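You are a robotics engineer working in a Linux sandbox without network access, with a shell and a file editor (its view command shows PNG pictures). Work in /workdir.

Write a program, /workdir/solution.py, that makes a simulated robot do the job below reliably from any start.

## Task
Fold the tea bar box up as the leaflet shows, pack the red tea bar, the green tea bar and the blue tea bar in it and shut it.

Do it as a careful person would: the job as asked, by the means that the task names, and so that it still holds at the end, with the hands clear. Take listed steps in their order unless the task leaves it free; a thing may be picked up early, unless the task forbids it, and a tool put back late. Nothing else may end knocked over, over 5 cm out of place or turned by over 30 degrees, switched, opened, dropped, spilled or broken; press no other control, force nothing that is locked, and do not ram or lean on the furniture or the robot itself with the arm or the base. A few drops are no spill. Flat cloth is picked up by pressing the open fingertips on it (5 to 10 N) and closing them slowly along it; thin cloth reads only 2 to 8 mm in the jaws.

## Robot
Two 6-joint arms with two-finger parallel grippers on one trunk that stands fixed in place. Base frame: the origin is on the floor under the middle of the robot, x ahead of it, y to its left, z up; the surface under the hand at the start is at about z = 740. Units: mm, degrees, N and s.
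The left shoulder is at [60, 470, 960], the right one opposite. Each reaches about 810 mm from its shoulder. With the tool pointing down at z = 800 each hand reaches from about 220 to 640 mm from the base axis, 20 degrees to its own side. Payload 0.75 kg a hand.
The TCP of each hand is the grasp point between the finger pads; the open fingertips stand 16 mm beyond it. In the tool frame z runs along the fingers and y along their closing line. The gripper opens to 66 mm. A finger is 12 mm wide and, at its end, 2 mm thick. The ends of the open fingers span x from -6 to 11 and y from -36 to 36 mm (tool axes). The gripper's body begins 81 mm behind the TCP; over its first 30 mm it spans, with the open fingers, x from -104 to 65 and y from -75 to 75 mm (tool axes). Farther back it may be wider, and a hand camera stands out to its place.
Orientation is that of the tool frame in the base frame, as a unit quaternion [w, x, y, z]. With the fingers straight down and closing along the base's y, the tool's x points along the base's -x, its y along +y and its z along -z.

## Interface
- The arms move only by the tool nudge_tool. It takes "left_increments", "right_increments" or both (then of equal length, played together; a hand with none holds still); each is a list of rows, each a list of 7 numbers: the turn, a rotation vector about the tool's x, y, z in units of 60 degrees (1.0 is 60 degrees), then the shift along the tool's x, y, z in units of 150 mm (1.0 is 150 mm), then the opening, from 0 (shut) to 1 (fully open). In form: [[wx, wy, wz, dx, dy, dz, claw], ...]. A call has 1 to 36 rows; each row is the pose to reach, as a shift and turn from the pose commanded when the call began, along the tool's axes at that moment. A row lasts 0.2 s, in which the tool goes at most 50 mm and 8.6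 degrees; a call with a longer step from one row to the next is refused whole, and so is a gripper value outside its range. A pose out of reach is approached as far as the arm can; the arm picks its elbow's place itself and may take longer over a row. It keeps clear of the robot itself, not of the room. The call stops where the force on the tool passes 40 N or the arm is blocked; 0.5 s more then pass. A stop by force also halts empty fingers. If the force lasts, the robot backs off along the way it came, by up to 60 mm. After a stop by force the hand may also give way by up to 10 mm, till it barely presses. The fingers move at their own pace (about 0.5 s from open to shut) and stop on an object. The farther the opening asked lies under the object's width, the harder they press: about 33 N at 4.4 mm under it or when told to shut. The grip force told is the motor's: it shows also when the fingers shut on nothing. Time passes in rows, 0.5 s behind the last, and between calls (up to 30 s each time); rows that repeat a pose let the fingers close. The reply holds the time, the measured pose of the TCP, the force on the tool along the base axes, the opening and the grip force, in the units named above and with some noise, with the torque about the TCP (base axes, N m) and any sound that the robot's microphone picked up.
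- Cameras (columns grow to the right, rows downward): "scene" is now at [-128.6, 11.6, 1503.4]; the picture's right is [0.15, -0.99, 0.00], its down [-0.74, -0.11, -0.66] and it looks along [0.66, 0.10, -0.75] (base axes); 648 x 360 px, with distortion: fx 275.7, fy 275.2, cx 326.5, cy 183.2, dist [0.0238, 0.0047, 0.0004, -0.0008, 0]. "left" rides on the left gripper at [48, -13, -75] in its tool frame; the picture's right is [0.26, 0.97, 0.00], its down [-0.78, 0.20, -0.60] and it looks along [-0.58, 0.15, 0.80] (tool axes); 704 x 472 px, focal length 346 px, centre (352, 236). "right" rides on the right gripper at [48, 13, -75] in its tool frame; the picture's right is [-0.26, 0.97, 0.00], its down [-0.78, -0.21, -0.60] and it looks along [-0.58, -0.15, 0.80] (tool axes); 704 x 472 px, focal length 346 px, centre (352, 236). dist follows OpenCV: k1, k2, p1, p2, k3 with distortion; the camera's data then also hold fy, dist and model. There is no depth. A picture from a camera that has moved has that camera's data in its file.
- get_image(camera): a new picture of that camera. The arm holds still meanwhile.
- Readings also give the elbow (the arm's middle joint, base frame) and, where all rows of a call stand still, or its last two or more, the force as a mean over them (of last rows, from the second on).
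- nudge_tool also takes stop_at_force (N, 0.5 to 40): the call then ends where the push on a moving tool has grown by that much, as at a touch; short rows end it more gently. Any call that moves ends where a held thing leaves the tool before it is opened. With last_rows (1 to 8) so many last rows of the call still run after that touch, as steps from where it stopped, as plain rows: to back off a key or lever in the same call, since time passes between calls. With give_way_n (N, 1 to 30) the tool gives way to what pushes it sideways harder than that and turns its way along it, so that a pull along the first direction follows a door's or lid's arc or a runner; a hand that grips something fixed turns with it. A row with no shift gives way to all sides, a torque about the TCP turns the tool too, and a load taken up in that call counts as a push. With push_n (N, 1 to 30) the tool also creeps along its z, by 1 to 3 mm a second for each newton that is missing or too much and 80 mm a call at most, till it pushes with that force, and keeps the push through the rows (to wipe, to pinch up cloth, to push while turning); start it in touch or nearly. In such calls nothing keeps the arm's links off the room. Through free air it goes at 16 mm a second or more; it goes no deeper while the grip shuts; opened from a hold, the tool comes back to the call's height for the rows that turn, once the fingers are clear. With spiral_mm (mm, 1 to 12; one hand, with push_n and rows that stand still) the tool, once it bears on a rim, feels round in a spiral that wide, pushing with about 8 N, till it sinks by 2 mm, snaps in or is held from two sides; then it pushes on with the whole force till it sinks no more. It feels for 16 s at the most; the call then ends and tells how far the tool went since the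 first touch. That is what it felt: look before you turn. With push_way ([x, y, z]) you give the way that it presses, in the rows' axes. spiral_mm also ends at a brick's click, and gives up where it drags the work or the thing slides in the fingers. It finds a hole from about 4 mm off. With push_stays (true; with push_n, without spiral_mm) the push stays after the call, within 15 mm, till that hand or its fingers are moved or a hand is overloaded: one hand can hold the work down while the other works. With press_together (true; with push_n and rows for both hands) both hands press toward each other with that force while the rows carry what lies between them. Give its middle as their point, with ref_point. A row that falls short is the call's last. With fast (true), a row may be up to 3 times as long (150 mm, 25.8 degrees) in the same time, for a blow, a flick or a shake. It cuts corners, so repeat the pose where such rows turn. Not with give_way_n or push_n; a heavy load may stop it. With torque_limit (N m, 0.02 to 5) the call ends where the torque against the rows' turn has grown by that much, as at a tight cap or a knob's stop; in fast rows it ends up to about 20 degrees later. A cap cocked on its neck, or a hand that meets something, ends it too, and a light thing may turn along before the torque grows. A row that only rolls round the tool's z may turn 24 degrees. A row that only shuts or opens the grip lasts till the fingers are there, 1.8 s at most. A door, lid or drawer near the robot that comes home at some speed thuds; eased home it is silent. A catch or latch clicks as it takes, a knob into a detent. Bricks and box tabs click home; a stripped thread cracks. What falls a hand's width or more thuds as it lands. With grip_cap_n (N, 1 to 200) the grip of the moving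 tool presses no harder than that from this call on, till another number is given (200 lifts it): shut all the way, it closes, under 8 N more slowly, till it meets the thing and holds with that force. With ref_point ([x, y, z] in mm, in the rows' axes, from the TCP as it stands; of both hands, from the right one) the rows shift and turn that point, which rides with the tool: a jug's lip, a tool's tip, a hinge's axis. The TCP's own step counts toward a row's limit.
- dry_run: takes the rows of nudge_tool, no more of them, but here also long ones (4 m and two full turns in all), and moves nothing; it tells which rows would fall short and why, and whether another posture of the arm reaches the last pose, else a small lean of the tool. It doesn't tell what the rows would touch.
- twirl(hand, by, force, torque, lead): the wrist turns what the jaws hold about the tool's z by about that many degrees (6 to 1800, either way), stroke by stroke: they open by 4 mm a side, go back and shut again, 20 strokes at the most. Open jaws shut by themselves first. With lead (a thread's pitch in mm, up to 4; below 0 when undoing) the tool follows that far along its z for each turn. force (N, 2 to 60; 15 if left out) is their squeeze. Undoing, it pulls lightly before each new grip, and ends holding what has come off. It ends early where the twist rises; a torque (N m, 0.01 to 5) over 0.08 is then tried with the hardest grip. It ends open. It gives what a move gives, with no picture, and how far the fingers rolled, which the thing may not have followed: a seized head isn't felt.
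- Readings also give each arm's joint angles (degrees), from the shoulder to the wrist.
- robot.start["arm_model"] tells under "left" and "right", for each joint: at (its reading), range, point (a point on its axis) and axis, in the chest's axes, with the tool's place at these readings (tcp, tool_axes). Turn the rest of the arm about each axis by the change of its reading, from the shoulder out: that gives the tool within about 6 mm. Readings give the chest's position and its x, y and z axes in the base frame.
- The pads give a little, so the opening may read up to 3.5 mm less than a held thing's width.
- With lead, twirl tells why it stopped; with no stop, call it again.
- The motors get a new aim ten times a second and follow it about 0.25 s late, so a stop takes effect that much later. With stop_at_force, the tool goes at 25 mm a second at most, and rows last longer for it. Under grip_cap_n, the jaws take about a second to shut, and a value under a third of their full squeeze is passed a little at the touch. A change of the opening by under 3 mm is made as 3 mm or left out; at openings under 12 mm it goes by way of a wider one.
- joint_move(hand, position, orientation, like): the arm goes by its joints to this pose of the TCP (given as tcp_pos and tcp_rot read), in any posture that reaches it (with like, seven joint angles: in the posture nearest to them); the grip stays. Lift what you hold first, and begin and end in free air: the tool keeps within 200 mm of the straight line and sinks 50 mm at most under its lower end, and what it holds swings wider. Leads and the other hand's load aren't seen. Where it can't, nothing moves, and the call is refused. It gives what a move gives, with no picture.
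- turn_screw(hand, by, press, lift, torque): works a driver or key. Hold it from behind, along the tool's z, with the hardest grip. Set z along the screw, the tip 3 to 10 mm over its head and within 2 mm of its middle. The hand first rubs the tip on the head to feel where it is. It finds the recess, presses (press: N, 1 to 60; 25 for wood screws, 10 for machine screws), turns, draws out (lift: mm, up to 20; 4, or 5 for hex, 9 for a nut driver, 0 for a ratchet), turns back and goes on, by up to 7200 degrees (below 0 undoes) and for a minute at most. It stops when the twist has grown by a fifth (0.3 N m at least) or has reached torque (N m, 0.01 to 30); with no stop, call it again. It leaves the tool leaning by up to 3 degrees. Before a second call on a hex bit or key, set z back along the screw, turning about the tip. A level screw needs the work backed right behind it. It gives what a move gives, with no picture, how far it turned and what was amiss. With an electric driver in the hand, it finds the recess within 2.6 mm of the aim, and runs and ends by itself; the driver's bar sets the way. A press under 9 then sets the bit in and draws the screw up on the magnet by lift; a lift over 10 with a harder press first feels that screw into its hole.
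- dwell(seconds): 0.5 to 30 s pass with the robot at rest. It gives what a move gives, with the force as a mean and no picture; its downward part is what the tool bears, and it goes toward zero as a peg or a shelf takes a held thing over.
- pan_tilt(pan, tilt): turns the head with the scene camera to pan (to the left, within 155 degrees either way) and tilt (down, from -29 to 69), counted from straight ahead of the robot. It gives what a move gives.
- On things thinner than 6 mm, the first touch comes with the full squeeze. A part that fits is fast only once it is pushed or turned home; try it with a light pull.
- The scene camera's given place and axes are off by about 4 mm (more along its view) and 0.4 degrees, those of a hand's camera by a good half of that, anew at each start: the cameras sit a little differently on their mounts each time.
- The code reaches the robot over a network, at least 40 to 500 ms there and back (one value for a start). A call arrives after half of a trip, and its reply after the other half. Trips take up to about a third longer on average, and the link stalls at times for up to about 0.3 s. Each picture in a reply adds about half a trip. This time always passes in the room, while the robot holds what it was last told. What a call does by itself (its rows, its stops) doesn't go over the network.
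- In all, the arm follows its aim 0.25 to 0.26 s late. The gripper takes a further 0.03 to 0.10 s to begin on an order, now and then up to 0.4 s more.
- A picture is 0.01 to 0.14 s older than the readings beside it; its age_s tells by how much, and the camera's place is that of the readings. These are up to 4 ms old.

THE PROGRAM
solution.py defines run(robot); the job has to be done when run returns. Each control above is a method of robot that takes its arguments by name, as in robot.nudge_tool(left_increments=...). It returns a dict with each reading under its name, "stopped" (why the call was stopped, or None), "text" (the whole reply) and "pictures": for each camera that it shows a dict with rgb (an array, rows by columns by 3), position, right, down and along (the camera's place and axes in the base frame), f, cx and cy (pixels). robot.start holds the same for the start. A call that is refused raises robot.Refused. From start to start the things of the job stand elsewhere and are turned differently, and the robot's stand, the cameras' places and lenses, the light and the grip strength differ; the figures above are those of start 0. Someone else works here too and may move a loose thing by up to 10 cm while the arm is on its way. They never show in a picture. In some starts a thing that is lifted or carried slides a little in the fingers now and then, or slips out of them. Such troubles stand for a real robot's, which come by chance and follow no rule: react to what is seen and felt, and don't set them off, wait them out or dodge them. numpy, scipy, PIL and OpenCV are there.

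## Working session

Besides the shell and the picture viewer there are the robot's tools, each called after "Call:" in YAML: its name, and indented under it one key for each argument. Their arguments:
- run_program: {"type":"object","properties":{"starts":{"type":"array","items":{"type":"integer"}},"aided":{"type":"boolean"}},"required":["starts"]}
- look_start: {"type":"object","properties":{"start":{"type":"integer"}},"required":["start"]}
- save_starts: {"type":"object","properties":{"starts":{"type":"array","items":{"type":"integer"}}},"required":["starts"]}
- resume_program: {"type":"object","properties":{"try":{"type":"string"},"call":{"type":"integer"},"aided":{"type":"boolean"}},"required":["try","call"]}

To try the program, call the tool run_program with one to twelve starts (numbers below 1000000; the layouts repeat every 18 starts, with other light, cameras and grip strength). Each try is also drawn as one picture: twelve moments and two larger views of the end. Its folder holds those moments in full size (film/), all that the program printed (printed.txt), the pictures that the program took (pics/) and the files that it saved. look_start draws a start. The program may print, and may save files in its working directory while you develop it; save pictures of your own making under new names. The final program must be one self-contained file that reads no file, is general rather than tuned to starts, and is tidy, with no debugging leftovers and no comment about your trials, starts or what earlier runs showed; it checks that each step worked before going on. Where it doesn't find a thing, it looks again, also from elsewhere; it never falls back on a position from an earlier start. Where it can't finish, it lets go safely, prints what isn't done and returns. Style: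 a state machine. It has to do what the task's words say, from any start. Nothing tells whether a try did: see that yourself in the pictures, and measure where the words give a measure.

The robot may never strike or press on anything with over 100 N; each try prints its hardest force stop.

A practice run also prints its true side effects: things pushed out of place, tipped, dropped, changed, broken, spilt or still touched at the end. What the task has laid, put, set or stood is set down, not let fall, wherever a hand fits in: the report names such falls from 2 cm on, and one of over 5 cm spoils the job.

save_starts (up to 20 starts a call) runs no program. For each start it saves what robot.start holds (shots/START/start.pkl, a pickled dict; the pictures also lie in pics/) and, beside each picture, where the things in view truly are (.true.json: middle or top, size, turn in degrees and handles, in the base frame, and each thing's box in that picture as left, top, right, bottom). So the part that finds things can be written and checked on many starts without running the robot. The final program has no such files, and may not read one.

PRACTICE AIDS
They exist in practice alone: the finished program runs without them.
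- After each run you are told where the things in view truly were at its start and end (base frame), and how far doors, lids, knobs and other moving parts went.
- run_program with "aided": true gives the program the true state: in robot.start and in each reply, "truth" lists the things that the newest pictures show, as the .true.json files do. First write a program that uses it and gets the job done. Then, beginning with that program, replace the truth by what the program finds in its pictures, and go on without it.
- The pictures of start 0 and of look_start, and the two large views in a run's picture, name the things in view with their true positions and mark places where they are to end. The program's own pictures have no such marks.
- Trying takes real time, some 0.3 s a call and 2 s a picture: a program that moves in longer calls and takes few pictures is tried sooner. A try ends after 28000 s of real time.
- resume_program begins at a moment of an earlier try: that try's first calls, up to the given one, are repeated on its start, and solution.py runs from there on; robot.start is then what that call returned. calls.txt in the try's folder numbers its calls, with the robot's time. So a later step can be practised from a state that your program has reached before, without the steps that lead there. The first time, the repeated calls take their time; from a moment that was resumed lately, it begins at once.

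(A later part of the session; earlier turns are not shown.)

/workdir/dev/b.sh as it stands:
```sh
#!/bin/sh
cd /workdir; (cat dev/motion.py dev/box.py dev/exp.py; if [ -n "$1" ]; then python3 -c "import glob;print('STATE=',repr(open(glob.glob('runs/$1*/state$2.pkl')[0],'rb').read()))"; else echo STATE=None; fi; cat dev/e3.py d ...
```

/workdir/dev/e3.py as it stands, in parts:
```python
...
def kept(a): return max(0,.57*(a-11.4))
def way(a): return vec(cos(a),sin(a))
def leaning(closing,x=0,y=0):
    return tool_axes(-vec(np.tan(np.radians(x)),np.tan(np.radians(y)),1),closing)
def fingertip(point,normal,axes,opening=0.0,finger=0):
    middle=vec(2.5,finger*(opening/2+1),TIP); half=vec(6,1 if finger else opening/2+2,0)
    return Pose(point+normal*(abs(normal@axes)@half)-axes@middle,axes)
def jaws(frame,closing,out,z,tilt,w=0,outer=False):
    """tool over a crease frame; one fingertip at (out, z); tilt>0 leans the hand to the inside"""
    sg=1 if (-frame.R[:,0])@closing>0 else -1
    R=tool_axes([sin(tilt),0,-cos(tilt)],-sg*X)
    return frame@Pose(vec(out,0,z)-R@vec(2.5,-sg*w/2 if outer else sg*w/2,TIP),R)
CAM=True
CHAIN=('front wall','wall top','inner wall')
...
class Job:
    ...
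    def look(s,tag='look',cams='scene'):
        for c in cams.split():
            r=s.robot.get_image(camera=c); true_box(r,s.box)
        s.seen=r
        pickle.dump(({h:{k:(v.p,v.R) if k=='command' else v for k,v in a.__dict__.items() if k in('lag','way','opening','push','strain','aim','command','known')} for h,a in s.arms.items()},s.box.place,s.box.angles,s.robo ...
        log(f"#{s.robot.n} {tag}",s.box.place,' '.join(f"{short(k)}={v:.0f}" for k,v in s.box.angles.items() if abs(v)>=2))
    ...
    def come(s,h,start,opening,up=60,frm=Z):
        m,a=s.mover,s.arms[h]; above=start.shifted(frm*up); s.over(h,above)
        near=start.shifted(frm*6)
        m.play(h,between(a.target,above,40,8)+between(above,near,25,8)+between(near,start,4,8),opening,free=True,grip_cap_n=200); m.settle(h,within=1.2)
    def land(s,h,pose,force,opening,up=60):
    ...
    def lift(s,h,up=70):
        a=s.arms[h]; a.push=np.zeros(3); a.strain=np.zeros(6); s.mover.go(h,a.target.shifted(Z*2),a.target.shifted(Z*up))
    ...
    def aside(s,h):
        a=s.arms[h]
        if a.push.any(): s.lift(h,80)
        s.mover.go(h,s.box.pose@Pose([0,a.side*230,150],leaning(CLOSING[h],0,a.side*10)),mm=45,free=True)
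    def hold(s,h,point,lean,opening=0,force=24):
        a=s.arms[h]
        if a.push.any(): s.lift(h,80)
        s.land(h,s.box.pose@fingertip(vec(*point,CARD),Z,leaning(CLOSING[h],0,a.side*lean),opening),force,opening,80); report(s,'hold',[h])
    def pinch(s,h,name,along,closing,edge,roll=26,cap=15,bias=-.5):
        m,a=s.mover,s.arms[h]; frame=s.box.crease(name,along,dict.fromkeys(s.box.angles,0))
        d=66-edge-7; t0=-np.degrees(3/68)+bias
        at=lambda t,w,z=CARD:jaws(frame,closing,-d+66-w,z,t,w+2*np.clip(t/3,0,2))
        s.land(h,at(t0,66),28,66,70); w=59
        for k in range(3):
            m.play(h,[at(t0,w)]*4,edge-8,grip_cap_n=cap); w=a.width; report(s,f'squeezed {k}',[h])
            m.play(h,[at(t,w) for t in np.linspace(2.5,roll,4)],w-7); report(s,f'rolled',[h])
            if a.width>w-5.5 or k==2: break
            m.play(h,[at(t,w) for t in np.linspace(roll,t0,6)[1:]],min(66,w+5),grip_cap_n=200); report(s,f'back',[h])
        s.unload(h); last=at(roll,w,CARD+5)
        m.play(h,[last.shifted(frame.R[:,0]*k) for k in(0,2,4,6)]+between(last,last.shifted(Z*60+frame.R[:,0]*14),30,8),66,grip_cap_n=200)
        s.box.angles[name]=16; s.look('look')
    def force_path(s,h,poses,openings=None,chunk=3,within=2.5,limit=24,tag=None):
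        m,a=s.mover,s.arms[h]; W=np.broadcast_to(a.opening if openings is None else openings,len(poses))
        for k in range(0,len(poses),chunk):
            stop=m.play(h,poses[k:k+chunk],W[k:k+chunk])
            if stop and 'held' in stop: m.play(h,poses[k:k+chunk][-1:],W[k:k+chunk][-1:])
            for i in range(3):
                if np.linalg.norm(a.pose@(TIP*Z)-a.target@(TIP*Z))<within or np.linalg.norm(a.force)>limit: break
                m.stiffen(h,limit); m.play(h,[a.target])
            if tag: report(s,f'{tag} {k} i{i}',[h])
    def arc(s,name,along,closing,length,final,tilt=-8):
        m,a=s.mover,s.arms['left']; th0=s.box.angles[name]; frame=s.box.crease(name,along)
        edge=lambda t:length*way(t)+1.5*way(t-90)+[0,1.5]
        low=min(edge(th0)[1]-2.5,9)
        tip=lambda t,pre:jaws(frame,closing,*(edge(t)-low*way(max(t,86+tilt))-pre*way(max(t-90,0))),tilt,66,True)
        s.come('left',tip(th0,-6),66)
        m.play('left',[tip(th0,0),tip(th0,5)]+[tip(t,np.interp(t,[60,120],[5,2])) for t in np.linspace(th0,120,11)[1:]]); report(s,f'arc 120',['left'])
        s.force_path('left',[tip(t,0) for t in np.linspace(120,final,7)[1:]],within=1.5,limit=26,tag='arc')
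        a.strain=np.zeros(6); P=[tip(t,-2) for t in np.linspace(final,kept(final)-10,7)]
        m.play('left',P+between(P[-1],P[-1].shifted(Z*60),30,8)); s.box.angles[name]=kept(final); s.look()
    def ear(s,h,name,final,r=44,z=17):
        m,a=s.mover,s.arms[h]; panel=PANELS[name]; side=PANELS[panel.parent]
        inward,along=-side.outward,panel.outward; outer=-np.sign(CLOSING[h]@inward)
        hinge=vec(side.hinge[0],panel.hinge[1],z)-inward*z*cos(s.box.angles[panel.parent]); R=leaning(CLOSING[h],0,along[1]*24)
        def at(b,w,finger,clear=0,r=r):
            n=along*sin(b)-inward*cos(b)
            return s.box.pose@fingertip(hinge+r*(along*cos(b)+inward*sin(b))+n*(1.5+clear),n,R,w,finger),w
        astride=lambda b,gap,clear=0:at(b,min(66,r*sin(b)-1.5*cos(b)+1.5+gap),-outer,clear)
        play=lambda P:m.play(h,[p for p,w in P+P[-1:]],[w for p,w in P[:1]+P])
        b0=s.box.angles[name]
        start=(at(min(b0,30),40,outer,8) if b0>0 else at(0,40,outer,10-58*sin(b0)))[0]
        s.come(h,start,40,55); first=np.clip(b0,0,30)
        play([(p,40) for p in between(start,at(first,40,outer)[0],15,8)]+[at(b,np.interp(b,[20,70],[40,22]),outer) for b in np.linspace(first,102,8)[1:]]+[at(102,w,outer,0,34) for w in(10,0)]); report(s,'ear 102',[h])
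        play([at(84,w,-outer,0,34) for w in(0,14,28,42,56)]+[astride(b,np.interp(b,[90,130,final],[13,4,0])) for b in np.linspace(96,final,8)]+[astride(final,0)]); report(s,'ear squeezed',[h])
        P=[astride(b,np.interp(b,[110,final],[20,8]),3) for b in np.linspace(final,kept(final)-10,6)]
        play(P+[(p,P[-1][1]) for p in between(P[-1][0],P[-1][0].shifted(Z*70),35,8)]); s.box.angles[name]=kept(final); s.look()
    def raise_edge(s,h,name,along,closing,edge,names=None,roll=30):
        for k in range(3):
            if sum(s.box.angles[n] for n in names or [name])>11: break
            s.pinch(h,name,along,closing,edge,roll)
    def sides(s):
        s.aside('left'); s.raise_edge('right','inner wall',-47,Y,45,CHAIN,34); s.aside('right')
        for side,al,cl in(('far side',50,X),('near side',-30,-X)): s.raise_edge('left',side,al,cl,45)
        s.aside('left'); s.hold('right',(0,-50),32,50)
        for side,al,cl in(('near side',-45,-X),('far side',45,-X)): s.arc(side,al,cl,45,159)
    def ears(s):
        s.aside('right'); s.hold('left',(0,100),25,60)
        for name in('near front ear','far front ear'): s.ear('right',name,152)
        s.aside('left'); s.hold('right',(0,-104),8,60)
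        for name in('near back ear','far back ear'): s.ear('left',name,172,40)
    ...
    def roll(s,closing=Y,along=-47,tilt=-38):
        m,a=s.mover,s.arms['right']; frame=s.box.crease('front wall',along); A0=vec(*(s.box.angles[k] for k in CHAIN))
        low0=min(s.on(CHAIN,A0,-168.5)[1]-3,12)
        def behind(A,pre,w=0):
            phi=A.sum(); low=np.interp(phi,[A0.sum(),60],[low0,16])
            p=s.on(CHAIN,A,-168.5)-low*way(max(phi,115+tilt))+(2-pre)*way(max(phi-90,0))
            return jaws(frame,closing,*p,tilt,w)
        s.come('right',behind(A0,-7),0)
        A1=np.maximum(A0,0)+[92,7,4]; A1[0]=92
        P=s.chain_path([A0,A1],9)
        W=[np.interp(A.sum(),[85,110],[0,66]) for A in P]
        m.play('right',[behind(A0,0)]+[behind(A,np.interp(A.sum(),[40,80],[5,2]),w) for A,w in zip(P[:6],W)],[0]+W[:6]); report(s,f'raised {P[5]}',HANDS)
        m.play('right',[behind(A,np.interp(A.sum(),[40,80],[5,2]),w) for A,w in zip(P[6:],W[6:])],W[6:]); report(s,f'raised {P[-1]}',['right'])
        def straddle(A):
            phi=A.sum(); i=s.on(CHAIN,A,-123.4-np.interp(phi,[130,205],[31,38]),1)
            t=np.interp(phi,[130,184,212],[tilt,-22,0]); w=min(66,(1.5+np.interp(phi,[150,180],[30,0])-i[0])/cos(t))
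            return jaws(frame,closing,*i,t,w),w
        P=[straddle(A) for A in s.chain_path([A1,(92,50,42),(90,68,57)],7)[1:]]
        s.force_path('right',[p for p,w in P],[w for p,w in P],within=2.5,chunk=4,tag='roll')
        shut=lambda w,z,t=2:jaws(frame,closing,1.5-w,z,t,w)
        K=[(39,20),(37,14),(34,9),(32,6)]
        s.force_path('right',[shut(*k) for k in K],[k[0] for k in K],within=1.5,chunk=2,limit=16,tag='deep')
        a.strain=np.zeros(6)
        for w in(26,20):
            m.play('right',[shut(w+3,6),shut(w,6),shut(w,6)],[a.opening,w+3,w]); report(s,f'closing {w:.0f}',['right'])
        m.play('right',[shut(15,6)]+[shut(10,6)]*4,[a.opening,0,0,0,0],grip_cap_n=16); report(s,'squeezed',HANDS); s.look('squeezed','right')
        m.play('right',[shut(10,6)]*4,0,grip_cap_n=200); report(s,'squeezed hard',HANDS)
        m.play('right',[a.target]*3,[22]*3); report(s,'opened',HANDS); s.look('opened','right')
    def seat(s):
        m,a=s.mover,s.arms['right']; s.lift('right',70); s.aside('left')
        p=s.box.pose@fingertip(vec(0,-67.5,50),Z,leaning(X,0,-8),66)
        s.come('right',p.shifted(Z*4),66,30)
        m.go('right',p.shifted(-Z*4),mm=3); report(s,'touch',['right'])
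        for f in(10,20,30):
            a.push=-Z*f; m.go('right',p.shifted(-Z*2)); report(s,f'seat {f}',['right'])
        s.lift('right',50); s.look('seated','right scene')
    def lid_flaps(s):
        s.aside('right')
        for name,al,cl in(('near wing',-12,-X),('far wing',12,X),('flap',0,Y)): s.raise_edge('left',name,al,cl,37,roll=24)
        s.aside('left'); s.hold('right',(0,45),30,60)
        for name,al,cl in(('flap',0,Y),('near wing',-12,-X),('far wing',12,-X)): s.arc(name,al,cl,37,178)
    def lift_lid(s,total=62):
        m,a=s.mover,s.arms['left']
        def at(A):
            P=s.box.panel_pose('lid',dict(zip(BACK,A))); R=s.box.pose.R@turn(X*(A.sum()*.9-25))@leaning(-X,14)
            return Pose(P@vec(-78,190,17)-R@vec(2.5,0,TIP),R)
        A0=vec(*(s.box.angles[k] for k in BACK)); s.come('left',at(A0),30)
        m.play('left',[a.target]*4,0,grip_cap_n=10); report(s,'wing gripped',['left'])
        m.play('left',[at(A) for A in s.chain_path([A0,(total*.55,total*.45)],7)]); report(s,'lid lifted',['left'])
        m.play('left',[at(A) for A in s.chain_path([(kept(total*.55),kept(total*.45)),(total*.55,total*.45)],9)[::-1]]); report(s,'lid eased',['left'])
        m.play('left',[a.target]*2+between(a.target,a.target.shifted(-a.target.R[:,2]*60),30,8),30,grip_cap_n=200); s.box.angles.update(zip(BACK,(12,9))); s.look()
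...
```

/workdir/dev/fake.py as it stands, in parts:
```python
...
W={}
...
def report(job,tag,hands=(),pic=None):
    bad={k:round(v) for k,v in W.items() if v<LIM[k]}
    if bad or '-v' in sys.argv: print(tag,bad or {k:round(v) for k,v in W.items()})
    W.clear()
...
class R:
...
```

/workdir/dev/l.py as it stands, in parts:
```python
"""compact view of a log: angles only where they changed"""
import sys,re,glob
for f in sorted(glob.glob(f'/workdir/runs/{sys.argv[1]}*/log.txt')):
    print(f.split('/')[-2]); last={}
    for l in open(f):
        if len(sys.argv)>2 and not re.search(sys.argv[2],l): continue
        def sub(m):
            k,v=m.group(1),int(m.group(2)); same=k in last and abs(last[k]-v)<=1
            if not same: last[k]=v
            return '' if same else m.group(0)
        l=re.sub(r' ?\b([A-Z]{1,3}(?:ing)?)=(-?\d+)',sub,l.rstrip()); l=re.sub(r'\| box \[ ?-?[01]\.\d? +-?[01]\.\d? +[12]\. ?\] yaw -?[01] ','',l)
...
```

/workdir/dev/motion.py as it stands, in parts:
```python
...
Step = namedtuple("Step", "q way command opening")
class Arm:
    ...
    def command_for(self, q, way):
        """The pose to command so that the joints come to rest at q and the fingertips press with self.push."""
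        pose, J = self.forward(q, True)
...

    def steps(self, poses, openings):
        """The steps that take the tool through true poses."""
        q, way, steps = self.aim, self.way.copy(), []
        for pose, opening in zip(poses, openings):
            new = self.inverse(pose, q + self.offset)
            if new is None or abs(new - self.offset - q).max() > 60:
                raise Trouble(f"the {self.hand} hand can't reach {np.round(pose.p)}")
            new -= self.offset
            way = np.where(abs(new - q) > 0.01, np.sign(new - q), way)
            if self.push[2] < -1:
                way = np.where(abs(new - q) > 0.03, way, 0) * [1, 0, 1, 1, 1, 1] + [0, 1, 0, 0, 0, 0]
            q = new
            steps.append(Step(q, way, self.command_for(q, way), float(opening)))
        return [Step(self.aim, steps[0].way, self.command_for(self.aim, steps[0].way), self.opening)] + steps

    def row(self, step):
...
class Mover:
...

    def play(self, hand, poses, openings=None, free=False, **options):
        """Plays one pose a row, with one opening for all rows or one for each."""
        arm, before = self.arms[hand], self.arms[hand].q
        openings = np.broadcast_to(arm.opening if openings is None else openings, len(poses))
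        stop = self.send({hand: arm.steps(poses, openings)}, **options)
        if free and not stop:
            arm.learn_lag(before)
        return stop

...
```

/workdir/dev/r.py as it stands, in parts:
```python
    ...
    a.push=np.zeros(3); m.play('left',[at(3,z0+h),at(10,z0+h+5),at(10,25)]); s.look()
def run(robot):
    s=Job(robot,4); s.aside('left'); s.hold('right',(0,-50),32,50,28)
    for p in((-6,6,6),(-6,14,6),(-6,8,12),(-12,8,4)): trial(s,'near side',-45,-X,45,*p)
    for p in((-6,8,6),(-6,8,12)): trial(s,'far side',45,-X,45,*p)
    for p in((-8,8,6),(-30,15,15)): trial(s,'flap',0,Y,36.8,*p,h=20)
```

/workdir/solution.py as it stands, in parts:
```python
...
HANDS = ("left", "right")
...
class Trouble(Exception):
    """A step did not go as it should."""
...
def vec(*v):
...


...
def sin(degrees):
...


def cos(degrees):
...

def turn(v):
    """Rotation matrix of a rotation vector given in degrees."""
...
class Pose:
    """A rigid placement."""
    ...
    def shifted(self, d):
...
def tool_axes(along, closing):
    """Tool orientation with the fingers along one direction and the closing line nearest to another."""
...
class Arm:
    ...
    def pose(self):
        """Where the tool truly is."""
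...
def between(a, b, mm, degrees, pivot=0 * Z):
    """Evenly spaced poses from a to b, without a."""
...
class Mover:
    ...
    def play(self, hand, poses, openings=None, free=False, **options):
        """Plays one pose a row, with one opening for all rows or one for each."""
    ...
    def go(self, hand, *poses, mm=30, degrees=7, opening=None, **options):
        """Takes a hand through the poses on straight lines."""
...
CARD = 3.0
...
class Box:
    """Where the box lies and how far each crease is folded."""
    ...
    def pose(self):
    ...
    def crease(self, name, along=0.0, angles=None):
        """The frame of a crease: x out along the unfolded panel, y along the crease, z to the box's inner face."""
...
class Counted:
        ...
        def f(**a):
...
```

```bash
cd /workdir; python3 - <<'E'
s=open('dev/e3.py').read()
s=s.replace("def jaws(frame,closing,out,z,tilt,w=0,outer=False):","def jaws(frame,closing,out,z,tilt,w=0,outer=False,lean=0):")
s=s.replace("R=tool_axes([sin(tilt),0,-cos(tilt)],-sg*X)\n    return frame@Pose(vec(out,0,z)-","R=turn(-X*lean*np.sign(frame.R[1,1]))@tool_axes([sin(tilt),0,-cos(tilt)],-sg*X)\n    return frame@Pose(vec(out,0,z+6*abs(sin(lean)))-")
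a=s.index("    def pinch(s"); b=s.index("    def force_path")
s=s[:a]+'''    def lever(s,h,frame,closing,L,top,tilt=-6,lean=0,F=14,w=66,outer=True,up=60):
        m,a=s.mover,s.arms[h]; out=frame.R[:,0]; z0=2*sin(-tilt)
        at=lambda t,o=0:jaws(frame,closing,L*cos(t)+o,z0+L*sin(t),tilt,w,outer,lean)
        for k in range(3):
            s.land(h,at(0,6),14,w,up if k==0 else 12)
            a.push=a.push-out*F; m.play(h,[at(0,4),at(0,2),at(0)]); report(s,'  pushed',[h])
            for i in range(3):
                miss=out*(F-a.force@out)+Z*(7-a.force[2])
                if i and abs(miss).max()<3.5: break
                a.push=a.push-.8*miss; m.play(h,[at(0)]*2); report(s,'  trimmed',[h])
            a.push=a.push*[1,1,0]
            m.play(h,[at(t) for t in np.linspace(0,top,int(np.radians(top)*L/5)+2)]); report(s,f'levered {k}',[h])
            held=a.force@out>4; a.push=np.zeros(3)
            if held: return at
            m.play(h,[at(top,0),at(top,L*(1-cos(top))+6)])
        raise Trouble('lever')
'''+s[b:]
a=s.index("    def arc(s"); b=s.index("    def ear(s")
s=s[:a]+'''    def arc(s,name,along,closing,length,final,tilt=-6,lean=0):
        m,a=s.mover,s.arms['left']; frame=s.box.crease(name,along); top=42; th0=kept(top)-2
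        at=s.lever('left',frame,closing,length,top,tilt,lean)
        edge=lambda t:length*way(t)+1.5*way(t-90)+[0,1.5]
        low=edge(th0)[1]-3
        tip=lambda t,pre:jaws(frame,closing,*(edge(t)-low*way(max(t,86+tilt))-pre*way(max(t-90,0))),tilt,66,True,lean)
        m.play('left',[at(top),at(top-8,5),at(top-18,8),tip(th0,-8),tip(th0,-6)]); report(s,f'dropped',['left'])
        m.play('left',[tip(th0,0),tip(th0,5)]+[tip(t,np.interp(t,[60,120],[5,2])) for t in np.linspace(th0,120,11)[1:]]); report(s,f'arc 120',['left'])
        s.force_path('left',[tip(t,0) for t in np.linspace(120,final,7)[1:]],within=1.5,limit=26,tag='arc')
        a.strain=np.zeros(6); P=[tip(t,-2) for t in np.linspace(final,kept(final)-10,7)]
        m.play('left',P+between(P[-1],P[-1].shifted(Z*60),30,8)); s.box.angles[name]=kept(final); s.look()
'''+s[b:]
a=s.index("    def raise_edge"); b=s.index("    def ears")
s=s[:a]+'''    def sides(s):
        s.aside('left'); s.hold('right',(0,-50),32,50,28)
        for side,al,cl in(('near side',-45,-X),('far side',45,-X)): s.arc(side,al,cl,45,159)
'''+s[b:]
s=s.replace("""A0=vec(*(s.box.angles[k] for k in CHAIN))
        low0=""","""A0=vec(12,3,3)
        at=s.lever('right',frame,closing,96.9,42,-20,F=10,w=0,outer=False); m.play('right',[at(42),at(34,8),at(24,12)]); s.look('front levered'); A0=vec(*(s.box.angles[k] for k in CHAIN))
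        low0=""")
s=s.replace("s.come('right',behind(A0,-7),0)","m.go('right',behind(A0,-7),mm=12)")
a=s.index("        for w in(26,20):"); b=s.index("    def seat")
s=s[:a]+'''        m.play('right',[shut(w,8) for w in(29,26,23,20,17,14,10,10)],[29,26,23,20,14,8,0,0],grip_cap_n=200); m.play('right',[shut(10,8)]*2); report(s,'squeezed',HANDS)
        a.push=-Z*10; m.play('right',[shut(10,6),shut(10,4),shut(10,3),shut(10,3),shut(10,3)],0,grip_cap_n=7); report(s,'pulled down',HANDS)
        a.push=np.zeros(3); m.play('right',[shut(12,4)]*3+[shut(16,z) for z in(10,30,60,90)],22,grip_cap_n=200); s.look('rolled','right scene')
'''+s[b:]
a=s.index("    def lid_flaps"); b=s.index("    def lift_lid")
s=s[:a]+'''    def tow(s,goal):
        m=s.mover; s.aside('left'); f=lambda b:b.pose@fingertip(vec(0,-40,CARD),Z,leaning(X,0,-10),66)
        a=s.box.place; s.land('right',f(s.box),14,66,80)
        m.play('right',[f(Box(*(a+(goal-a)*t))) for t in np.linspace(0,1,8)[1:]]); s.lift('right',80); s.box.place=goal; s.look('towed')
    def lid_flaps(s):
        s.hold('right',(0,148),25,50,28)
        for name,al,cl,lean in(('near wing',-36,-X,16),('far wing',36,-X,16),('flap',0,Y,0)): s.arc(name,al,cl,37,178,lean=lean)
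'''+s[b:]
open('dev/e3.py','w').write(s)
open('dev/r.py','w').write('''def run(robot):
    s=Job(robot,4); s.tow(vec(385,-50,0)); s.lid_flaps()
''')
E
dev/b.sh 039_start4 226; python3 dev/fake.py -v; grep -n "pulled\|cap" runs/038_start4/solution.py | tail -8; python3 dev/l.py 038
```

```text
towed {'hands': 99, 'table': 49, 'platform': 99, 'box': 17, 'wrist': 45, 'elbow': 56, 'roll': 40}
  -- [385. -50.   0.] FW=89 WT=83 IW=96 NS=90 NFE=90 NBE=92 FS=90 FFE=90 FBE=94
hold {'hands': 99, 'table': 58, 'platform': 99, 'box': 29, 'wrist': 51, 'elbow': 47, 'roll': 40}
  pushed {'wrist': 15}
  trimmed {'hands': 52, 'table': 77, 'platform': 47, 'box': 99, 'wrist': 16, 'elbow': 99, 'roll': 61}
levered 0 {'hands': 51, 'table': 77, 'platform': 47, 'box': 99, 'wrist': 16, 'elbow': 99, 'roll': 57}
dropped {'hands': 51, 'table': 80, 'platform': 41, 'box': 99, 'wrist': 16, 'elbow': 99, 'roll': 56}
arc 120 {'hands': 28, 'table': 80, 'platform': 43, 'box': 99, 'wrist': 16, 'elbow': 99, 'roll': 58}
arc 0 i0 {'hands': 20}
arc 3 i0 {'hands': 13}
look {'hands': 13}
  -- [385. -50.   0.] FW=89 WT=83 IW=96 NS=90 NFE=90 NBE=92 NWing=95 FS=90 FFE=90 FBE=94
  pushed {'hands': 45, 'table': 74, 'platform': 99, 'box': 99, 'wrist': 34, 'elbow': 79, 'roll': 52}
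  trimmed {'hands': 54, 'table': 77, 'platform': 99, 'box': 99, 'wrist': 54, 'elbow': 82, 'roll': 72}
levered 0 {'hands': 45, 'table': 77, 'platform': 99, 'box': 99, 'wrist': 54, 'elbow': 82, 'roll': 71}
dropped {'hands': 45, 'table': 80, 'platform': 99, 'box': 99, 'wrist': 55, 'elbow': 80, 'roll': 71}
arc 120 {'hands': 26, 'table': 80, 'platform': 99, 'box': 99, 'wrist': 49, 'elbow': 81, 'roll': 70}
arc 0 i0 {'hands': 18}
arc 3 i0 {'hands': 13}
look {'hands': 13}
  -- [385. -50.   0.] FW=89 WT=83 IW=96 NS=90 NFE=90 NBE=92 NWing=95 FS=90 FFE=90 FBE=94 FWing=95
  pushed {'hands': 19}
  trimmed {'hands': 19}
levered 0 {'hands': 18}
dropped {'hands': 18}
arc 120 {'hands': 1}
arc 0 i0 {'hands': 1}
arc 3 i0 {'hands': 1}
look {'hands': 1}
  -- [385. -50.   0.] FW=89 WT=83 IW=96 F=95 NS=90 NFE=90 NBE=92 NWing=95 FS=90 FFE=90 FBE=94 FWing=95
557:        m.play(h,[last.shifted(frame.R[:,0]*k) for k in(0,2,4,6)]+between(last,last.shifted(Z*60+frame.R[:,0]*14),30,8),66,grip_cap_n=200)
640:        m.play('right',[shut(15,6)]+[shut(10,6)]*4,[a.opening,0,0,0,0],grip_cap_n=16); report(s,'squeezed',HANDS); s.look('squeezed','right')
641:        m.play('right',[shut(10,6)]*4,0,grip_cap_n=200); report(s,'squeezed hard',HANDS)
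661:        m.play('left',[a.target]*4,0,grip_cap_n=10); report(s,'wing gripped',['left'])
664:        m.play('left',[a.target]*2+between(a.target,a.target.shifted(-a.target.R[:,2]*60),30,8),30,grip_cap_n=200); s.box.angles.update(zip(BACK,(12,9))); s.look()
682:    m.play('right',[a.target]*4,0,grip_cap_n=200); rep('hard')
683:    m.play('right',[a.target]*3,0,grip_cap_n=7); rep('cap 7')
687:    m.play('right',[a.target]*4,22,grip_cap_n=200); rep('open')
038_start4
346 #199 up: FW=89 WT=69 IW=108 NS=90 NFE=90 NBE=92 FS=90 FBE=94 | r tip [-44 -67 8] e [-0 -0 -2] F [-1 0 -0] w 21.7
 [] 0.0
348 #200 hard:.3.4 | r tip [-44 -67 9] e [-0 0 -1] F [-1 -0 0] w 8.4
 [] 24.6
350 #201 cap 7:.0.8 | r tip [-44 -67 9] e [-0 -0 -1] F [-1 0 -0] w 8.9
 [] 8.6
351 #202 down 10:.0 WT=79 IW=100 | r tip [-44 -67 2] e [-1 -0 -2] F [0 1 9] w 9 heard: click, click
 ['heard: click, click'] 6.7
353 #203 down 18:.8.8 | r tip [-44 -67 2] e [-1 -0 -2] F [1 1 18] w 9.3
 [] 6.5
354 #204 down 26:.8.8 | r tip [-44 -67 2] e [-0 -0 -2] F [2 0 24] w 9.3
 [] 6.4
358 #206 open:.5.5 | r tip [-44 -69 2] e [0 -2 -0] F [-2 -3 8] w 21.4
 [] 0.0
#207 x [378 54 2] FFE=90
```

```bash
cd /workdir; python3 - <<'E'
s=open('dev/e3.py').read()
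a=s.index("    def arc(s"); b=s.index("    def ear(s")
s=s[:a]+'''    def arc(s,name,along,closing,length,final,tilt=-6,lean=0,w0=66,w1=22):
        m,a=s.mover,s.arms['left']; frame=s.box.crease(name,along); top=42; th0=kept(top)-2
        at=s.lever('left',frame,closing,length,top,tilt,lean,w=w0)
        edge=lambda t:length*way(t)+1.5*way(t-90)+[0,1.5]
        low=edge(th0)[1]-3; W=lambda t:np.interp(t,[40,105],[w0,w1])
        tip=lambda t,pre:jaws(frame,closing,*(edge(t)-low*way(max(t,86+tilt))-pre*way(max(t-90,0))),tilt,W(t),True,lean)
        m.play('left',[at(top),at(top-8,5),at(top-18,8),tip(th0,-8),tip(th0,-6)]); report(s,f'dropped',['left'])
        T=np.linspace(th0,120,11)[1:]
        m.play('left',[tip(th0,0),tip(th0,5)]+[tip(t,np.interp(t,[60,120],[5,2])) for t in T],[w0]*3+[W(t) for t in T[:-1]]); report(s,f'arc 120',['left'])
        s.force_path('left',[tip(t,0) for t in np.linspace(120,final,7)[1:]],w1,within=1.5,limit=26,tag='arc')
        a.strain=np.zeros(6); P=[tip(t,-2) for t in np.linspace(final,max(kept(final)+8,105),5)]
        m.play('left',P+between(P[-1],P[-1].shifted(Z*60+frame.R[:,0]*10),20,8)); s.box.angles[name]=kept(final); s.look()
'''+s[b:]
s=s.replace("s.lever('right',frame,closing,96.9,42,-20,F=10,w=0,outer=False)","s.lever('right',frame,closing,96.9,42,-18,F=10,w=24)")
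s=s.replace("""for name,al,cl,lean in(('near wing',-36,-X,16),('far wing',36,-X,16),('flap',0,Y,0)): s.arc(name,al,cl,37,178,lean=lean)""",
"""for name,al in(('near wing',-36),('far wing',36)): s.arc(name,al,-X,37,178,lean=10)
        s.arc('flap',0,Y,37,178,-20,w0=24)""").replace("s.hold('right',(0,148),25,50,28)","s.hold('right',(0,144),28,50,28)")
open('dev/e3.py','w').write(s)
E
dev/b.sh 039_start4 226; python3 dev/fake.py -v
```

```text
towed {'hands': 99, 'table': 49, 'platform': 99, 'box': 17, 'wrist': 45, 'elbow': 56, 'roll': 40}
  -- [385. -50.   0.] FW=89 WT=83 IW=96 NS=90 NFE=90 NBE=92 FS=90 FFE=90 FBE=94
hold {'hands': 99, 'table': 51, 'platform': 99, 'box': 24, 'wrist': 46, 'elbow': 54, 'roll': 44}
  pushed {'hands': 51, 'table': 79, 'platform': 41, 'box': 99, 'wrist': 21, 'elbow': 99, 'roll': 38}
  trimmed {'hands': 51, 'table': 82, 'platform': 47, 'box': 99, 'wrist': 22, 'elbow': 99, 'roll': 40}
levered 0 {'hands': 51, 'table': 82, 'platform': 47, 'box': 99, 'wrist': 22, 'elbow': 99, 'roll': 40}
dropped {'hands': 51, 'table': 85, 'platform': 41, 'box': 99, 'wrist': 22, 'elbow': 99, 'roll': 39}
arc 120 {'hands': 42, 'table': 85, 'platform': 43, 'box': 99, 'wrist': 22, 'elbow': 99, 'roll': 40}
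arc 0 i0 {'hands': 32, 'table': 98, 'platform': 79, 'box': 99, 'wrist': 28, 'elbow': 99, 'roll': 44}
arc 3 i0 {'hands': 27, 'table': 84, 'platform': 88, 'box': 99, 'wrist': 26, 'elbow': 99, 'roll': 46}
look {'hands': 27, 'table': 84, 'platform': 68, 'box': 99, 'wrist': 26, 'elbow': 99, 'roll': 40}
  -- [385. -50.   0.] FW=89 WT=83 IW=96 NS=90 NFE=90 NBE=92 NWing=95 FS=90 FFE=90 FBE=94
  pushed {'hands': 46, 'table': 79, 'platform': 85, 'box': 99, 'wrist': 38, 'elbow': 76, 'roll': 40}
  trimmed {'hands': 52, 'table': 82, 'platform': 99, 'box': 99, 'wrist': 57, 'elbow': 78, 'roll': 64}
levered 0 {'hands': 49, 'table': 82, 'platform': 99, 'box': 99, 'wrist': 57, 'elbow': 78, 'roll': 63}
dropped {'hands': 49, 'table': 85, 'platform': 99, 'box': 99, 'wrist': 58, 'elbow': 76, 'roll': 63}
arc 120 {'hands': 41, 'table': 85, 'platform': 99, 'box': 99, 'wrist': 56, 'elbow': 77, 'roll': 63}
arc 0 i0 {'hands': 31, 'table': 98, 'platform': 99, 'box': 99, 'wrist': 53, 'elbow': 86, 'roll': 63}
arc 3 i0 {'hands': 27, 'table': 84, 'platform': 99, 'box': 87, 'wrist': 51, 'elbow': 89, 'roll': 63}
look {'hands': 27, 'table': 84, 'platform': 99, 'box': 87, 'wrist': 51, 'elbow': 78, 'roll': 61}
  -- [385. -50.   0.] FW=89 WT=83 IW=96 NS=90 NFE=90 NBE=92 NWing=95 FS=90 FFE=90 FBE=94 FWing=95
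  pushed {'hands': 58, 'table': 64, 'platform': 99, 'box': 74, 'wrist': 31, 'elbow': 78, 'roll': 61}
  trimmed {'hands': 76, 'table': 67, 'platform': 99, 'box': 74, 'wrist': 31, 'elbow': 99, 'roll': 99}
levered 0 {'hands': 75, 'table': 67, 'platform': 99, 'box': 74, 'wrist': 31, 'elbow': 99, 'roll': 99}
dropped {'hands': 75, 'table': 69, 'platform': 99, 'box': 77, 'wrist': 32, 'elbow': 99, 'roll': 99}
arc 120 {'hands': 38, 'table': 69, 'platform': 99, 'box': 71, 'wrist': 32, 'elbow': 99, 'roll': 99}
arc 0 i0 {'hands': 26, 'table': 84, 'platform': 99, 'box': 64, 'wrist': 34, 'elbow': 99, 'roll': 99}
arc 3 i0 {'hands': 15}
look {'hands': 15}
  -- [385. -50.   0.] FW=89 WT=83 IW=96 F=95 NS=90 NFE=90 NBE=92 NWing=95 FS=90 FFE=90 FBE=94 FWing=95
```

Call:
resume_program:
  try: "039_start4"
  call: 226
  aided: true

```text
start 4: the program crashed; ended at 453 s after 47 calls; force stops 0; side effects: gs flat box lid is still touched; picture: runs/044_start4/film.png
truly, at the start (base frame, mm): tea bar box middle [404.0, 11.0, 741.0], turned -6.0 degrees; tea bar middle [405.0, -271.0, 749.0], turned 91.0 degrees; tea bar box inside top [405.0, 13.0, 743.0], turned -6.0 degrees; tea bar middle [597.0, -99.0, 749.0], turned -78.0 degrees; tea bar middle [518.0, -218.0, 749.0], turned -51.0 degrees; tea bar box left back ear middle [305.0, 115.0, 741.0], turned to 0.0 degrees (shut 90.0, open 0.0); tea bar box back wall middle [414.0, 105.0, 741.0], turned to -0.0 degrees (shut 90.0, open 0.0); tea bar box left side middle [296.0, 22.0, 741.0], turned to 0.0 degrees (shut 90.0, open 0.0); tea bar box left lid wing middle [325.0, 206.0, 741.0], turned to 0.0 degrees (shut 90.0, open 0.0); tea bar box lid middle [423.0, 193.0, 741.0], turned to -0.0 degrees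 (shut 90.0, open 0.0); tea bar box left front ear middle [286.0, -75.0, 741.0], turned to -0.0 degrees (shut 90.0, open 0.0); tea bar box front wall middle [395.0, -83.0, 741.0], turned to -0.0 degrees (shut 90.0, open 0.0); tea bar box right back ear middle [522.0, 93.0, 741.0], turned to 0.0 degrees (shut 90.0, open 0.0); tea bar box right side middle [513.0, 0.0, 741.0], turned to 0.0 degrees (shut 90.0, open 0.0); tea bar box right lid wing middle [522.0, 186.0, 741.0], turned to 0.0 degrees (shut 90.0, open 0.0); tea bar box lid flap middle [431.0, 277.0, 741.0], turned to 0.0 degrees (shut 90.0, open 0.0)
truly, at the end (base frame, mm): tea bar box middle [373.0, -56.0, 742.0], turned -4.0 degrees; tea bar middle [405.0, -271.0, 749.0], turned 91.0 degrees; tea bar box inside top [373.0, -55.0, 743.0], turned -4.0 degrees; tea bar middle [597.0, -99.0, 749.0], turned -78.0 degrees; tea bar box back wall middle [380.0, 38.0, 741.0], turned to -0.1 degrees (shut 90.0, open 0.0); tea bar box lid middle [386.0, 127.0, 741.0], turned to 0.1 degrees (shut 90.0, open 0.0); tea bar box left lid wing middle [288.0, 137.0, 742.0], turned to 0.5 degrees (shut 90.0, open 0.0); tea bar box left back ear middle [317.0, 15.0, 764.0], turned to 91.7 degrees (shut 90.0, open 0.0); tea bar box right back ear middle [439.0, 6.0, 764.0], turned to 93.8 degrees (shut 90.0, open 0.0); tea bar box right lid wing middle [485.0, 122.0, 742.0], turned to 0.2 degrees (shut 90.0, open 0.0); tea bar box lid flap middle [392.0, 211.0, 742.0], turned to 0.0 degrees (shut 90.0, open 0.0); tea bar box right side middle [459.0, -63.0, 764.0], turned to 89.9 degrees (shut 90.0, open 0.0); tea bar box left side middle [287.0, -50.0, 764.0], turned to 89.9 degrees (shut 90.0, open 0.0); tea bar box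 inner wall middle [368.0, -121.0, 765.0], turned to 95.9 degrees (shut 90.0, open 0.0); tea bar box wall top middle [368.0, -125.0, 787.0], turned to 83.1 degrees (shut 90.0, open 0.0); tea bar box front wall middle [368.0, -128.0, 764.0], turned to 89.4 degrees (shut 90.0, open 0.0)
truly, parts that move: tea bar box left back ear turns from 90 (shut) to 0 (open) degrees: 0 at the start, 0 to 92 on the way, 91.7 at the end; tea bar box back wall turns from 90 (shut) to 0 (open) degrees: -0 at the start, -0.1 to -0 on the way, -0.1 at the end; tea bar box left side turns from 90 (shut) to 0 (open) degrees: 0 at the start, 0 to 89.9 on the way, 89.9 at the end; tea bar box left lid wing turns from 90 (shut) to 0 (open) degrees: 0 at the start, 0 to 0.5 on the way, 0.5 at the end; tea bar box lid turns from 90 (shut) to 0 (open) degrees: -0 at the start, -0 to 0.1 on the way, 0.1 at the end; tea bar box left front ear turns from 90 (shut) to 0 (open) degrees: -0 at the start, -0 to -0 on the way, -0 at the end; tea bar box front wall turns from 90 (shut) to 0 (open) degrees: -0 at the start, -0 to 89.4 on the way, 89.4 at the end; tea bar box right back ear turns from 90 (shut) to 0 (open) degrees: 0 at the start, 0 to 94 on the way, 93.8 at the end
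'] [-1.8, 2.5, 17.8] [1.7, 3.4, 27.9] [288.3, 176.5, 760.4] [384.3, 70.5, 755.5] 
260 nudge_tool ['left_increments'] [-10.7, 2.3, 13.9] [1.1, 3.2, 27.4] [294.4, 175.9, 760.6] [384.4, 70.5, 755.4] 
261 nudge_tool ['left_increments'] [-9.1, 1.2, 2.8] [1.2, 1.1, 28.5] [300.3, 177.4, 760.4] [384.4, 70.5, 755.5] 
262 nudge_tool ['left_increments'] [-10.9, 1.0, 12.9] [1.8, 3.0, 27.4] [301.4, 177.3, 760.5] [385.0, 70.4, 755.2] 
263 nudge_tool ['left_increments'] [-11.4, 1.3, 1.0] [0.4, 0.8, 29.8] [301.7, 176.8, 760.6] [385.2, 70.3, 755.2] 
264 nudge_tool ['left_increments'] [-1.1, -0.5, -1.2] [0.5, 0.1, 29.7] [334.7, 179.6, 794.2] [385.5, 69.9, 755.4] 
265 nudge_tool ['left_increments'] [2.0, 0.1, -1.4] [1.0, 1.5, 28.9] [288.5, 176.9, 784.1] [385.4, 69.9, 755.4] 
266 nudge_tool ['left_increments'] [-0.3, -0.1, -0.1] [1.6, 0.7, 28.5] [287.1, 176.8, 765.1] [385.4, 69.9, 755.4] 
267 nudge_tool ['left_increments'] [-4.1, 7.3, 18.0] [2.5, 1.9, 27.0] [287.1, 176.4, 760.2] [385.5, 69.9, 755.4] 
268 nudge_tool ['left_increments'] [-2.0, 2.0, 18.3] [1.9, 3.2, 27.2] [287.1, 176.8, 760.1] [385.5, 69.9, 755.4] 
269 nudge_tool ['left_increments'] [-1.7, 1.9, 14.0] [1.2, 1.5, 28.8] [287.2, 176.9, 760.1] [385.5, 69.9, 755.4] 
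270 nudge_tool ['left_increments'] [-6.1, 1.7, 2.8] [1.4, 0.3, 29.8] [302.3, 177.9, 760.5] [385.5, 69.9, 755.4] 
271 nudge_tool ['left_increments'] [-10.9, 0.3, 9.2] [2.3, 1.9, 26.9] [302.6, 177.4, 760.5] [385.6, 69.9, 755.4] 
272 nudge_tool ['left_increments'] [0.0, 0.3, -1.5] [0.3, 0.1, 29.5] [330.8, 179.1, 793.7] [385.8, 69.7, 755.4] 
273 nudge_tool ['left_increments'] [1.3, -2.2, -1.0] [1.2, 1.0, 28.5] [288.9, 177.6, 784.2] [385.8, 69.7, 755.4] 
Traceback (most recent call last):
  File "solution.py", line 680, in run
    s=Job(robot,4); s.tow(vec(385,-50,0)); s.lid_flaps()
                                           ~~~~~~~~~~~^^
  File "solution.py", line 656, in lid_flaps
    for name,al in(('near wing',-36),('far wing',36)): s.arc(name,al,-X,37,178,lean=10)
                                                       ~~~~~^^^^^^^^^^^^^^^^^^^^^^^^^^^
  File "solution.py", line 574, in arc
    at=s.lever('left',frame,closing,length,top,tilt,lean,w=w0)
  File "solution.py", line 562, in lever
    raise Trouble('lever')
<run_path>.Trouble: lever
```

```bash
cd /workdir; python3 dev/l.py 044
```

```text
044_start4
#237 towed [373 -55 -2] FW=89 WT=83 IW=96 NS=90 NFE=90 NBE=92 FS=90 FFE=90 FBE=94
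411 #246 hold: | r tip [1 142 3] e [1 0 -1] F [0 0 31] w 49.8
420 #252 pushed: | l tip [-82 221 5] e [3 -0 0] F [-9 0 3] w 66.0
422 #253 trimmed: | l tip [-82 221 5] e [3 -0 0] F [-10 2 5] w 66.0
423 #254 trimmed: | l tip [-81 222 5] e [4 0 0] F [-12 1 6] w 66.0
425 #255 levered 0: | l tip [-47 225 38] e [29 3 9] F [0 0 -1] w 65.7
433 #260 pushed: | l tip [-85 220 5] e [0 -1 0] F [-10 1 13] w 66.0
434 #261 trimmed: | l tip [-79 222 5] e [6 0 0] F [-9 0 2] w 66.0
435 #262 trimmed: | box [-0 -0 2] yaw -2 | l tip [-78 222 5] e [7 0 0] F [-10 0 12] w 66.0
437 #263 trimmed: | box [-0 -0 2] yaw -2 | l tip [-78 222 5] e [8 0 1] F [-11 0 1] w 66.0
439 #264 levered 1: | box [-0 -0 2] yaw -2 | l tip [-44 225 39] e [32 3 10] F [-1 -0 -1] w 65.7
448 #270 pushed: | box [-0 -0 2] yaw -2 | l tip [-77 223 5] e [8 1 0] F [-6 1 2] w 66.0
449 #271 trimmed: | box [-0 -0 2] yaw -2 | l tip [-77 222 5] e [8 0 0] F [-10 -0 9] w 66.0
451 #272 levered 2: | box [-0 -0 2] yaw -2 | l tip [-48 225 38] e [28 3 9] F [-0 0 -1] w 65.7
```

```bash
cd /workdir; python3 - <<'E'
s=open('dev/motion.py').read()
s=s.replace('''    def steps(self, poses, openings):
        """The steps that take the tool through true poses."""
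        q, way, steps = self.aim, self.way.copy(), []
        for pose, opening in zip(poses, openings):
''','''    def steps(self, poses, openings, pushes=None):
        """The steps that take the tool through true poses."""
        q, way, steps, first = self.aim, self.way.copy(), [], None
        for pose, opening, self.push in zip(poses, openings, pushes or [self.push] * len(poses)):
''').replace('''            steps.append(Step(q, way, self.command_for(q, way), float(opening)))
        return [Step(self.aim, steps[0].way, self.command_for(self.aim, steps[0].way), self.opening)] + steps
''','''            first = first or Step(self.aim, way, self.command_for(self.aim, way), self.opening)
            steps.append(Step(q, way, self.command_for(q, way), float(opening)))
        return [first] + steps
''').replace("def play(self, hand, poses, openings=None, free=False, **options):","def play(self, hand, poses, openings=None, pushes=None, free=False, **options):").replace("arm.steps(poses, openings)}, **options)","arm.steps(poses, openings, pushes)}, **options)")
open('dev/motion.py','w').write(s)
s=open('dev/e3.py').read()
a=s.index("    def lever(s"); b=s.index("    def force_path")
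s=s[:a]+'''    def lever(s,h,frame,closing,L,top,tilt=-6,F=15,w=66,up=60):
        m,a=s.mover,s.arms[h]; out=frame.R[:,0]; z0=2*sin(-tilt)
        at=lambda t,o=0:jaws(frame,closing,L*cos(t)+o,z0+L*sin(t),tilt,w,True)
        for k in range(3):
            s.land(h,at(0,6),18,w,up if k==0 else 12); report(s,'  landed',[h])
            a.push=a.push-out*F; m.play(h,[at(0,4),at(0,2),at(0)]); report(s,'  pushed',[h])
            miss=out*max(0,F-3-a.force@out)+Z*max(0,7-a.force[2])
            if np.linalg.norm(miss)>2.5: a.push=a.push-miss; m.play(h,[at(0)]); report(s,'  trimmed',[h])
            T=np.linspace(0,top,int(np.radians(top)*L/5)+2); ramp=[a.push*[1,1,f] for f in(.7,.45,.2)]
            m.play(h,[at(0)]*3+[at(t) for t in T],pushes=ramp+[a.push*[1,1,0]]*len(T)); report(s,f'levered {k}',[h])
            held=a.force@out>4; a.push=np.zeros(3)
            if held: return at
            m.play(h,[at(top,0),at(top,L*(1-cos(top))+6)])
        raise Trouble('lever')
'''+s[b:]
s=s.replace("at=s.lever('left',frame,closing,length,top,tilt,lean,w=w0)","at=s.lever('left',frame,closing,length,top,tilt,w=w0)").replace("tilt,W(t),True,lean)","tilt,W(t),True,np.interp(t,[40,110],[0,lean]))")
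s=s.replace("s.hold('right',(0,144),28,50,28)","s.hold('right',(0,144),28,62,30)").replace("(('near wing',-36),('far wing',36))","(('near wing',-32),('far wing',32))").replace("178,lean=10","178,lean=14")
open('dev/e3.py','w').write(s)
open('dev/r.py','w').write('''def run(robot):
    s=Job(robot,4); s.lid_flaps()
''')
E
dev/b.sh 044_start4 237; python3 dev/fake.py
```

```text
  -- [373.  -55.4  -2.3] FW=89 WT=83 IW=96 NS=90 NFE=90 NBE=92 NWing=95 FS=90 FFE=90 FBE=94
  -- [373.  -55.4  -2.3] FW=89 WT=83 IW=96 NS=90 NFE=90 NBE=92 NWing=95 FS=90 FFE=90 FBE=94 FWing=95
arc 3 i0 {'hands': 15}
look {'hands': 15}
  -- [373.  -55.4  -2.3] FW=89 WT=83 IW=96 F=95 NS=90 NFE=90 NBE=92 NWing=95 FS=90 FFE=90 FBE=94 FWing=95
```

Call:
resume_program:
  try: "044_start4"
  call: 237
  aided: true

```text
start 4: the program crashed; ended at 445 s after 29 calls; force stops 0; side effects: gs flat box lid is still touched; picture: runs/045_start4/film.png
truly, at the start (base frame, mm): tea bar box middle [404.0, 11.0, 741.0], turned -6.0 degrees; tea bar middle [405.0, -271.0, 749.0], turned 91.0 degrees; tea bar box inside top [405.0, 13.0, 743.0], turned -6.0 degrees; tea bar middle [597.0, -99.0, 749.0], turned -78.0 degrees; tea bar middle [518.0, -218.0, 749.0], turned -51.0 degrees; tea bar box left back ear middle [305.0, 115.0, 741.0], turned to 0.0 degrees (shut 90.0, open 0.0); tea bar box back wall middle [414.0, 105.0, 741.0], turned to -0.0 degrees (shut 90.0, open 0.0); tea bar box left side middle [296.0, 22.0, 741.0], turned to 0.0 degrees (shut 90.0, open 0.0); tea bar box left lid wing middle [325.0, 206.0, 741.0], turned to 0.0 degrees (shut 90.0, open 0.0); tea bar box lid middle [423.0, 193.0, 741.0], turned to -0.0 degrees (shut 90.0, open 0.0); tea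 bar box left front ear middle [286.0, -75.0, 741.0], turned to -0.0 degrees (shut 90.0, open 0.0); tea bar box front wall middle [395.0, -83.0, 741.0], turned to -0.0 degrees (shut 90.0, open 0.0); tea bar box right back ear middle [522.0, 93.0, 741.0], turned to 0.0 degrees (shut 90.0, open 0.0); tea bar box right side middle [513.0, 0.0, 741.0], turned to 0.0 degrees (shut 90.0, open 0.0); tea bar box right lid wing middle [522.0, 186.0, 741.0], turned to 0.0 degrees (shut 90.0, open 0.0); tea bar box lid flap middle [431.0, 277.0, 741.0], turned to 0.0 degrees (shut 90.0, open 0.0)
truly, at the end (base frame, mm): tea bar box middle [373.0, -56.0, 742.0], turned -3.0 degrees; tea bar middle [405.0, -271.0, 749.0], turned 91.0 degrees; tea bar box inside top [373.0, -54.0, 743.0], turned -3.0 degrees; tea bar middle [597.0, -99.0, 749.0], turned -78.0 degrees; tea bar box back wall middle [377.0, 38.0, 741.0], turned to -0.0 degrees (shut 90.0, open 0.0); tea bar box left lid wing middle [283.0, 135.0, 742.0], turned to 0.1 degrees (shut 90.0, open 0.0); tea bar box lid middle [381.0, 127.0, 741.0], turned to 0.1 degrees (shut 90.0, open 0.0); tea bar box right back ear middle [437.0, 8.0, 764.0], turned to 93.8 degrees (shut 90.0, open 0.0); tea bar box left back ear middle [315.0, 14.0, 764.0], turned to 91.7 degrees (shut 90.0, open 0.0); tea bar box right lid wing middle [480.0, 126.0, 742.0], turned to 0.1 degrees (shut 90.0, open 0.0); tea bar box lid flap middle [385.0, 212.0, 742.0], turned to 0.0 degrees (shut 90.0, open 0.0); tea bar box right side middle [459.0, -60.0, 764.0], turned to 89.9 degrees (shut 90.0, open 0.0); tea bar box left side middle [286.0, -52.0, 764.0], turned to 89.9 degrees (shut 90.0, open 0.0); tea bar box inner wall middle [370.0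, -120.0, 765.0], turned to 95.9 degrees (shut 90.0, open 0.0); tea bar box wall top middle [370.0, -124.0, 787.0], turned to 83.1 degrees (shut 90.0, open 0.0); tea bar box front wall middle [370.0, -128.0, 764.0], turned to 89.4 degrees (shut 90.0, open 0.0)
truly, parts that move: tea bar box left back ear turns from 90 (shut) to 0 (open) degrees: 0 at the start, 0 to 92 on the way, 91.7 at the end; tea bar box back wall turns from 90 (shut) to 0 (open) degrees: -0 at the start, -0 to -0 on the way, -0 at the end; tea bar box left side turns from 90 (shut) to 0 (open) degrees: 0 at the start, 0 to 89.9 on the way, 89.9 at the end; tea bar box left lid wing turns from 90 (shut) to 0 (open) degrees: 0 at the start, 0 to 0.1 on the way, 0.1 at the end; tea bar box lid turns from 90 (shut) to 0 (open) degrees: -0 at the start, -0 to 0.1 on the way, 0.1 at the end; tea bar box left front ear turns from 90 (shut) to 0 (open) degrees: -0 at the start, -0 to -0 on the way, -0 at the end; tea bar box front wall turns from 90 (shut) to 0 (open) degrees: -0 at the start, -0 to 89.4 on the way, 89.4 at the end; tea bar box right back ear turns from 90 (shut) to 0 (open) degrees: 0 at the start, 0 to 94 on the way, 93.8 at the end
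82.9, 71.0, 755.2] 
252 nudge_tool ['left_increments'] [-0.7, -0.2, -1.0] [1.0, 1.4, 28.2] [324.0, 172.7, 790.1] [382.9, 70.9, 755.3] 
253 nudge_tool ['left_increments'] [1.1, -2.0, -1.8] [1.3, 2.4, 27.4] [289.1, 169.7, 783.0] [382.9, 70.9, 755.3] 
254 nudge_tool ['left_increments'] [0.7, 0.5, 1.4] [1.7, 3.5, 27.1] [289.0, 169.9, 765.6] [382.9, 70.9, 755.3] 
255 nudge_tool ['left_increments'] [0.0, -0.4, 0.8] [1.5, 3.3, 26.3] [287.9, 170.1, 764.8] [382.9, 70.9, 755.3] 
256 nudge_tool ['left_increments'] [-2.8, 6.1, 16.5] [3.2, 4.5, 25.1] [286.9, 170.8, 760.4] [383.0, 70.8, 755.3] 
257 nudge_tool ['left_increments'] [-1.3, 0.6, 19.5] [3.1, 5.1, 26.1] [286.8, 170.9, 760.4] [383.0, 70.9, 755.3] 
258 nudge_tool ['left_increments'] [-16.9, 6.0, 22.7] [3.4, 6.1, 24.5] [288.8, 169.6, 760.4] [383.2, 70.8, 755.2] 
259 nudge_tool ['left_increments'] [0.3, -0.1, -2.2] [0.6, 1.3, 28.3] [323.2, 173.6, 790.6] [383.2, 70.7, 755.3] 
260 nudge_tool ['left_increments'] [1.1, -2.5, -1.2] [2.2, 2.8, 27.1] [288.4, 169.7, 783.6] [383.2, 70.7, 755.3] 
261 nudge_tool ['left_increments'] [0.4, -0.4, 1.1] [1.1, 3.2, 27.1] [288.5, 170.0, 764.6] [383.2, 70.7, 755.3] 
262 nudge_tool ['left_increments'] [-1.9, 2.8, 16.4] [3.2, 5.4, 25.0] [288.3, 170.3, 760.6] [383.4, 70.8, 755.2] 
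263 nudge_tool ['left_increments'] [-0.5, 1.1, 19.2] [2.7, 4.1, 24.8] [288.1, 170.4, 760.4] [383.4, 70.8, 755.2] 
264 nudge_tool ['left_increments'] [-13.5, 3.6, 19.0] [1.9, 6.2, 25.4] [291.0, 168.7, 760.5] [383.5, 70.8, 755.1] 
265 nudge_tool ['left_increments'] [0.0, -0.5, -0.9] [0.0, 1.6, 28.3] [323.9, 173.4, 790.3] [383.5, 70.8, 755.2] 
266 nudge_tool ['left_increments'] [1.4, -2.2, -1.6] [1.6, 2.1, 27.0] [288.5, 170.3, 784.3] [383.4, 70.8, 755.2] 
Traceback (most recent call last):
  File "solution.py", line 679, in run
    s=Job(robot,4); s.lid_flaps()
                    ~~~~~~~~~~~^^
  File "solution.py", line 655, in lid_flaps
    for name,al in(('near wing',-32),('far wing',32)): s.arc(name,al,-X,37,178,lean=14)
                                                       ~~~~~^^^^^^^^^^^^^^^^^^^^^^^^^^^
  File "solution.py", line 573, in arc
    at=s.lever('left',frame,closing,length,top,tilt,w=w0)
  File "solution.py", line 561, in lever
    raise Trouble('lever')
<run_path>.Trouble: lever
```

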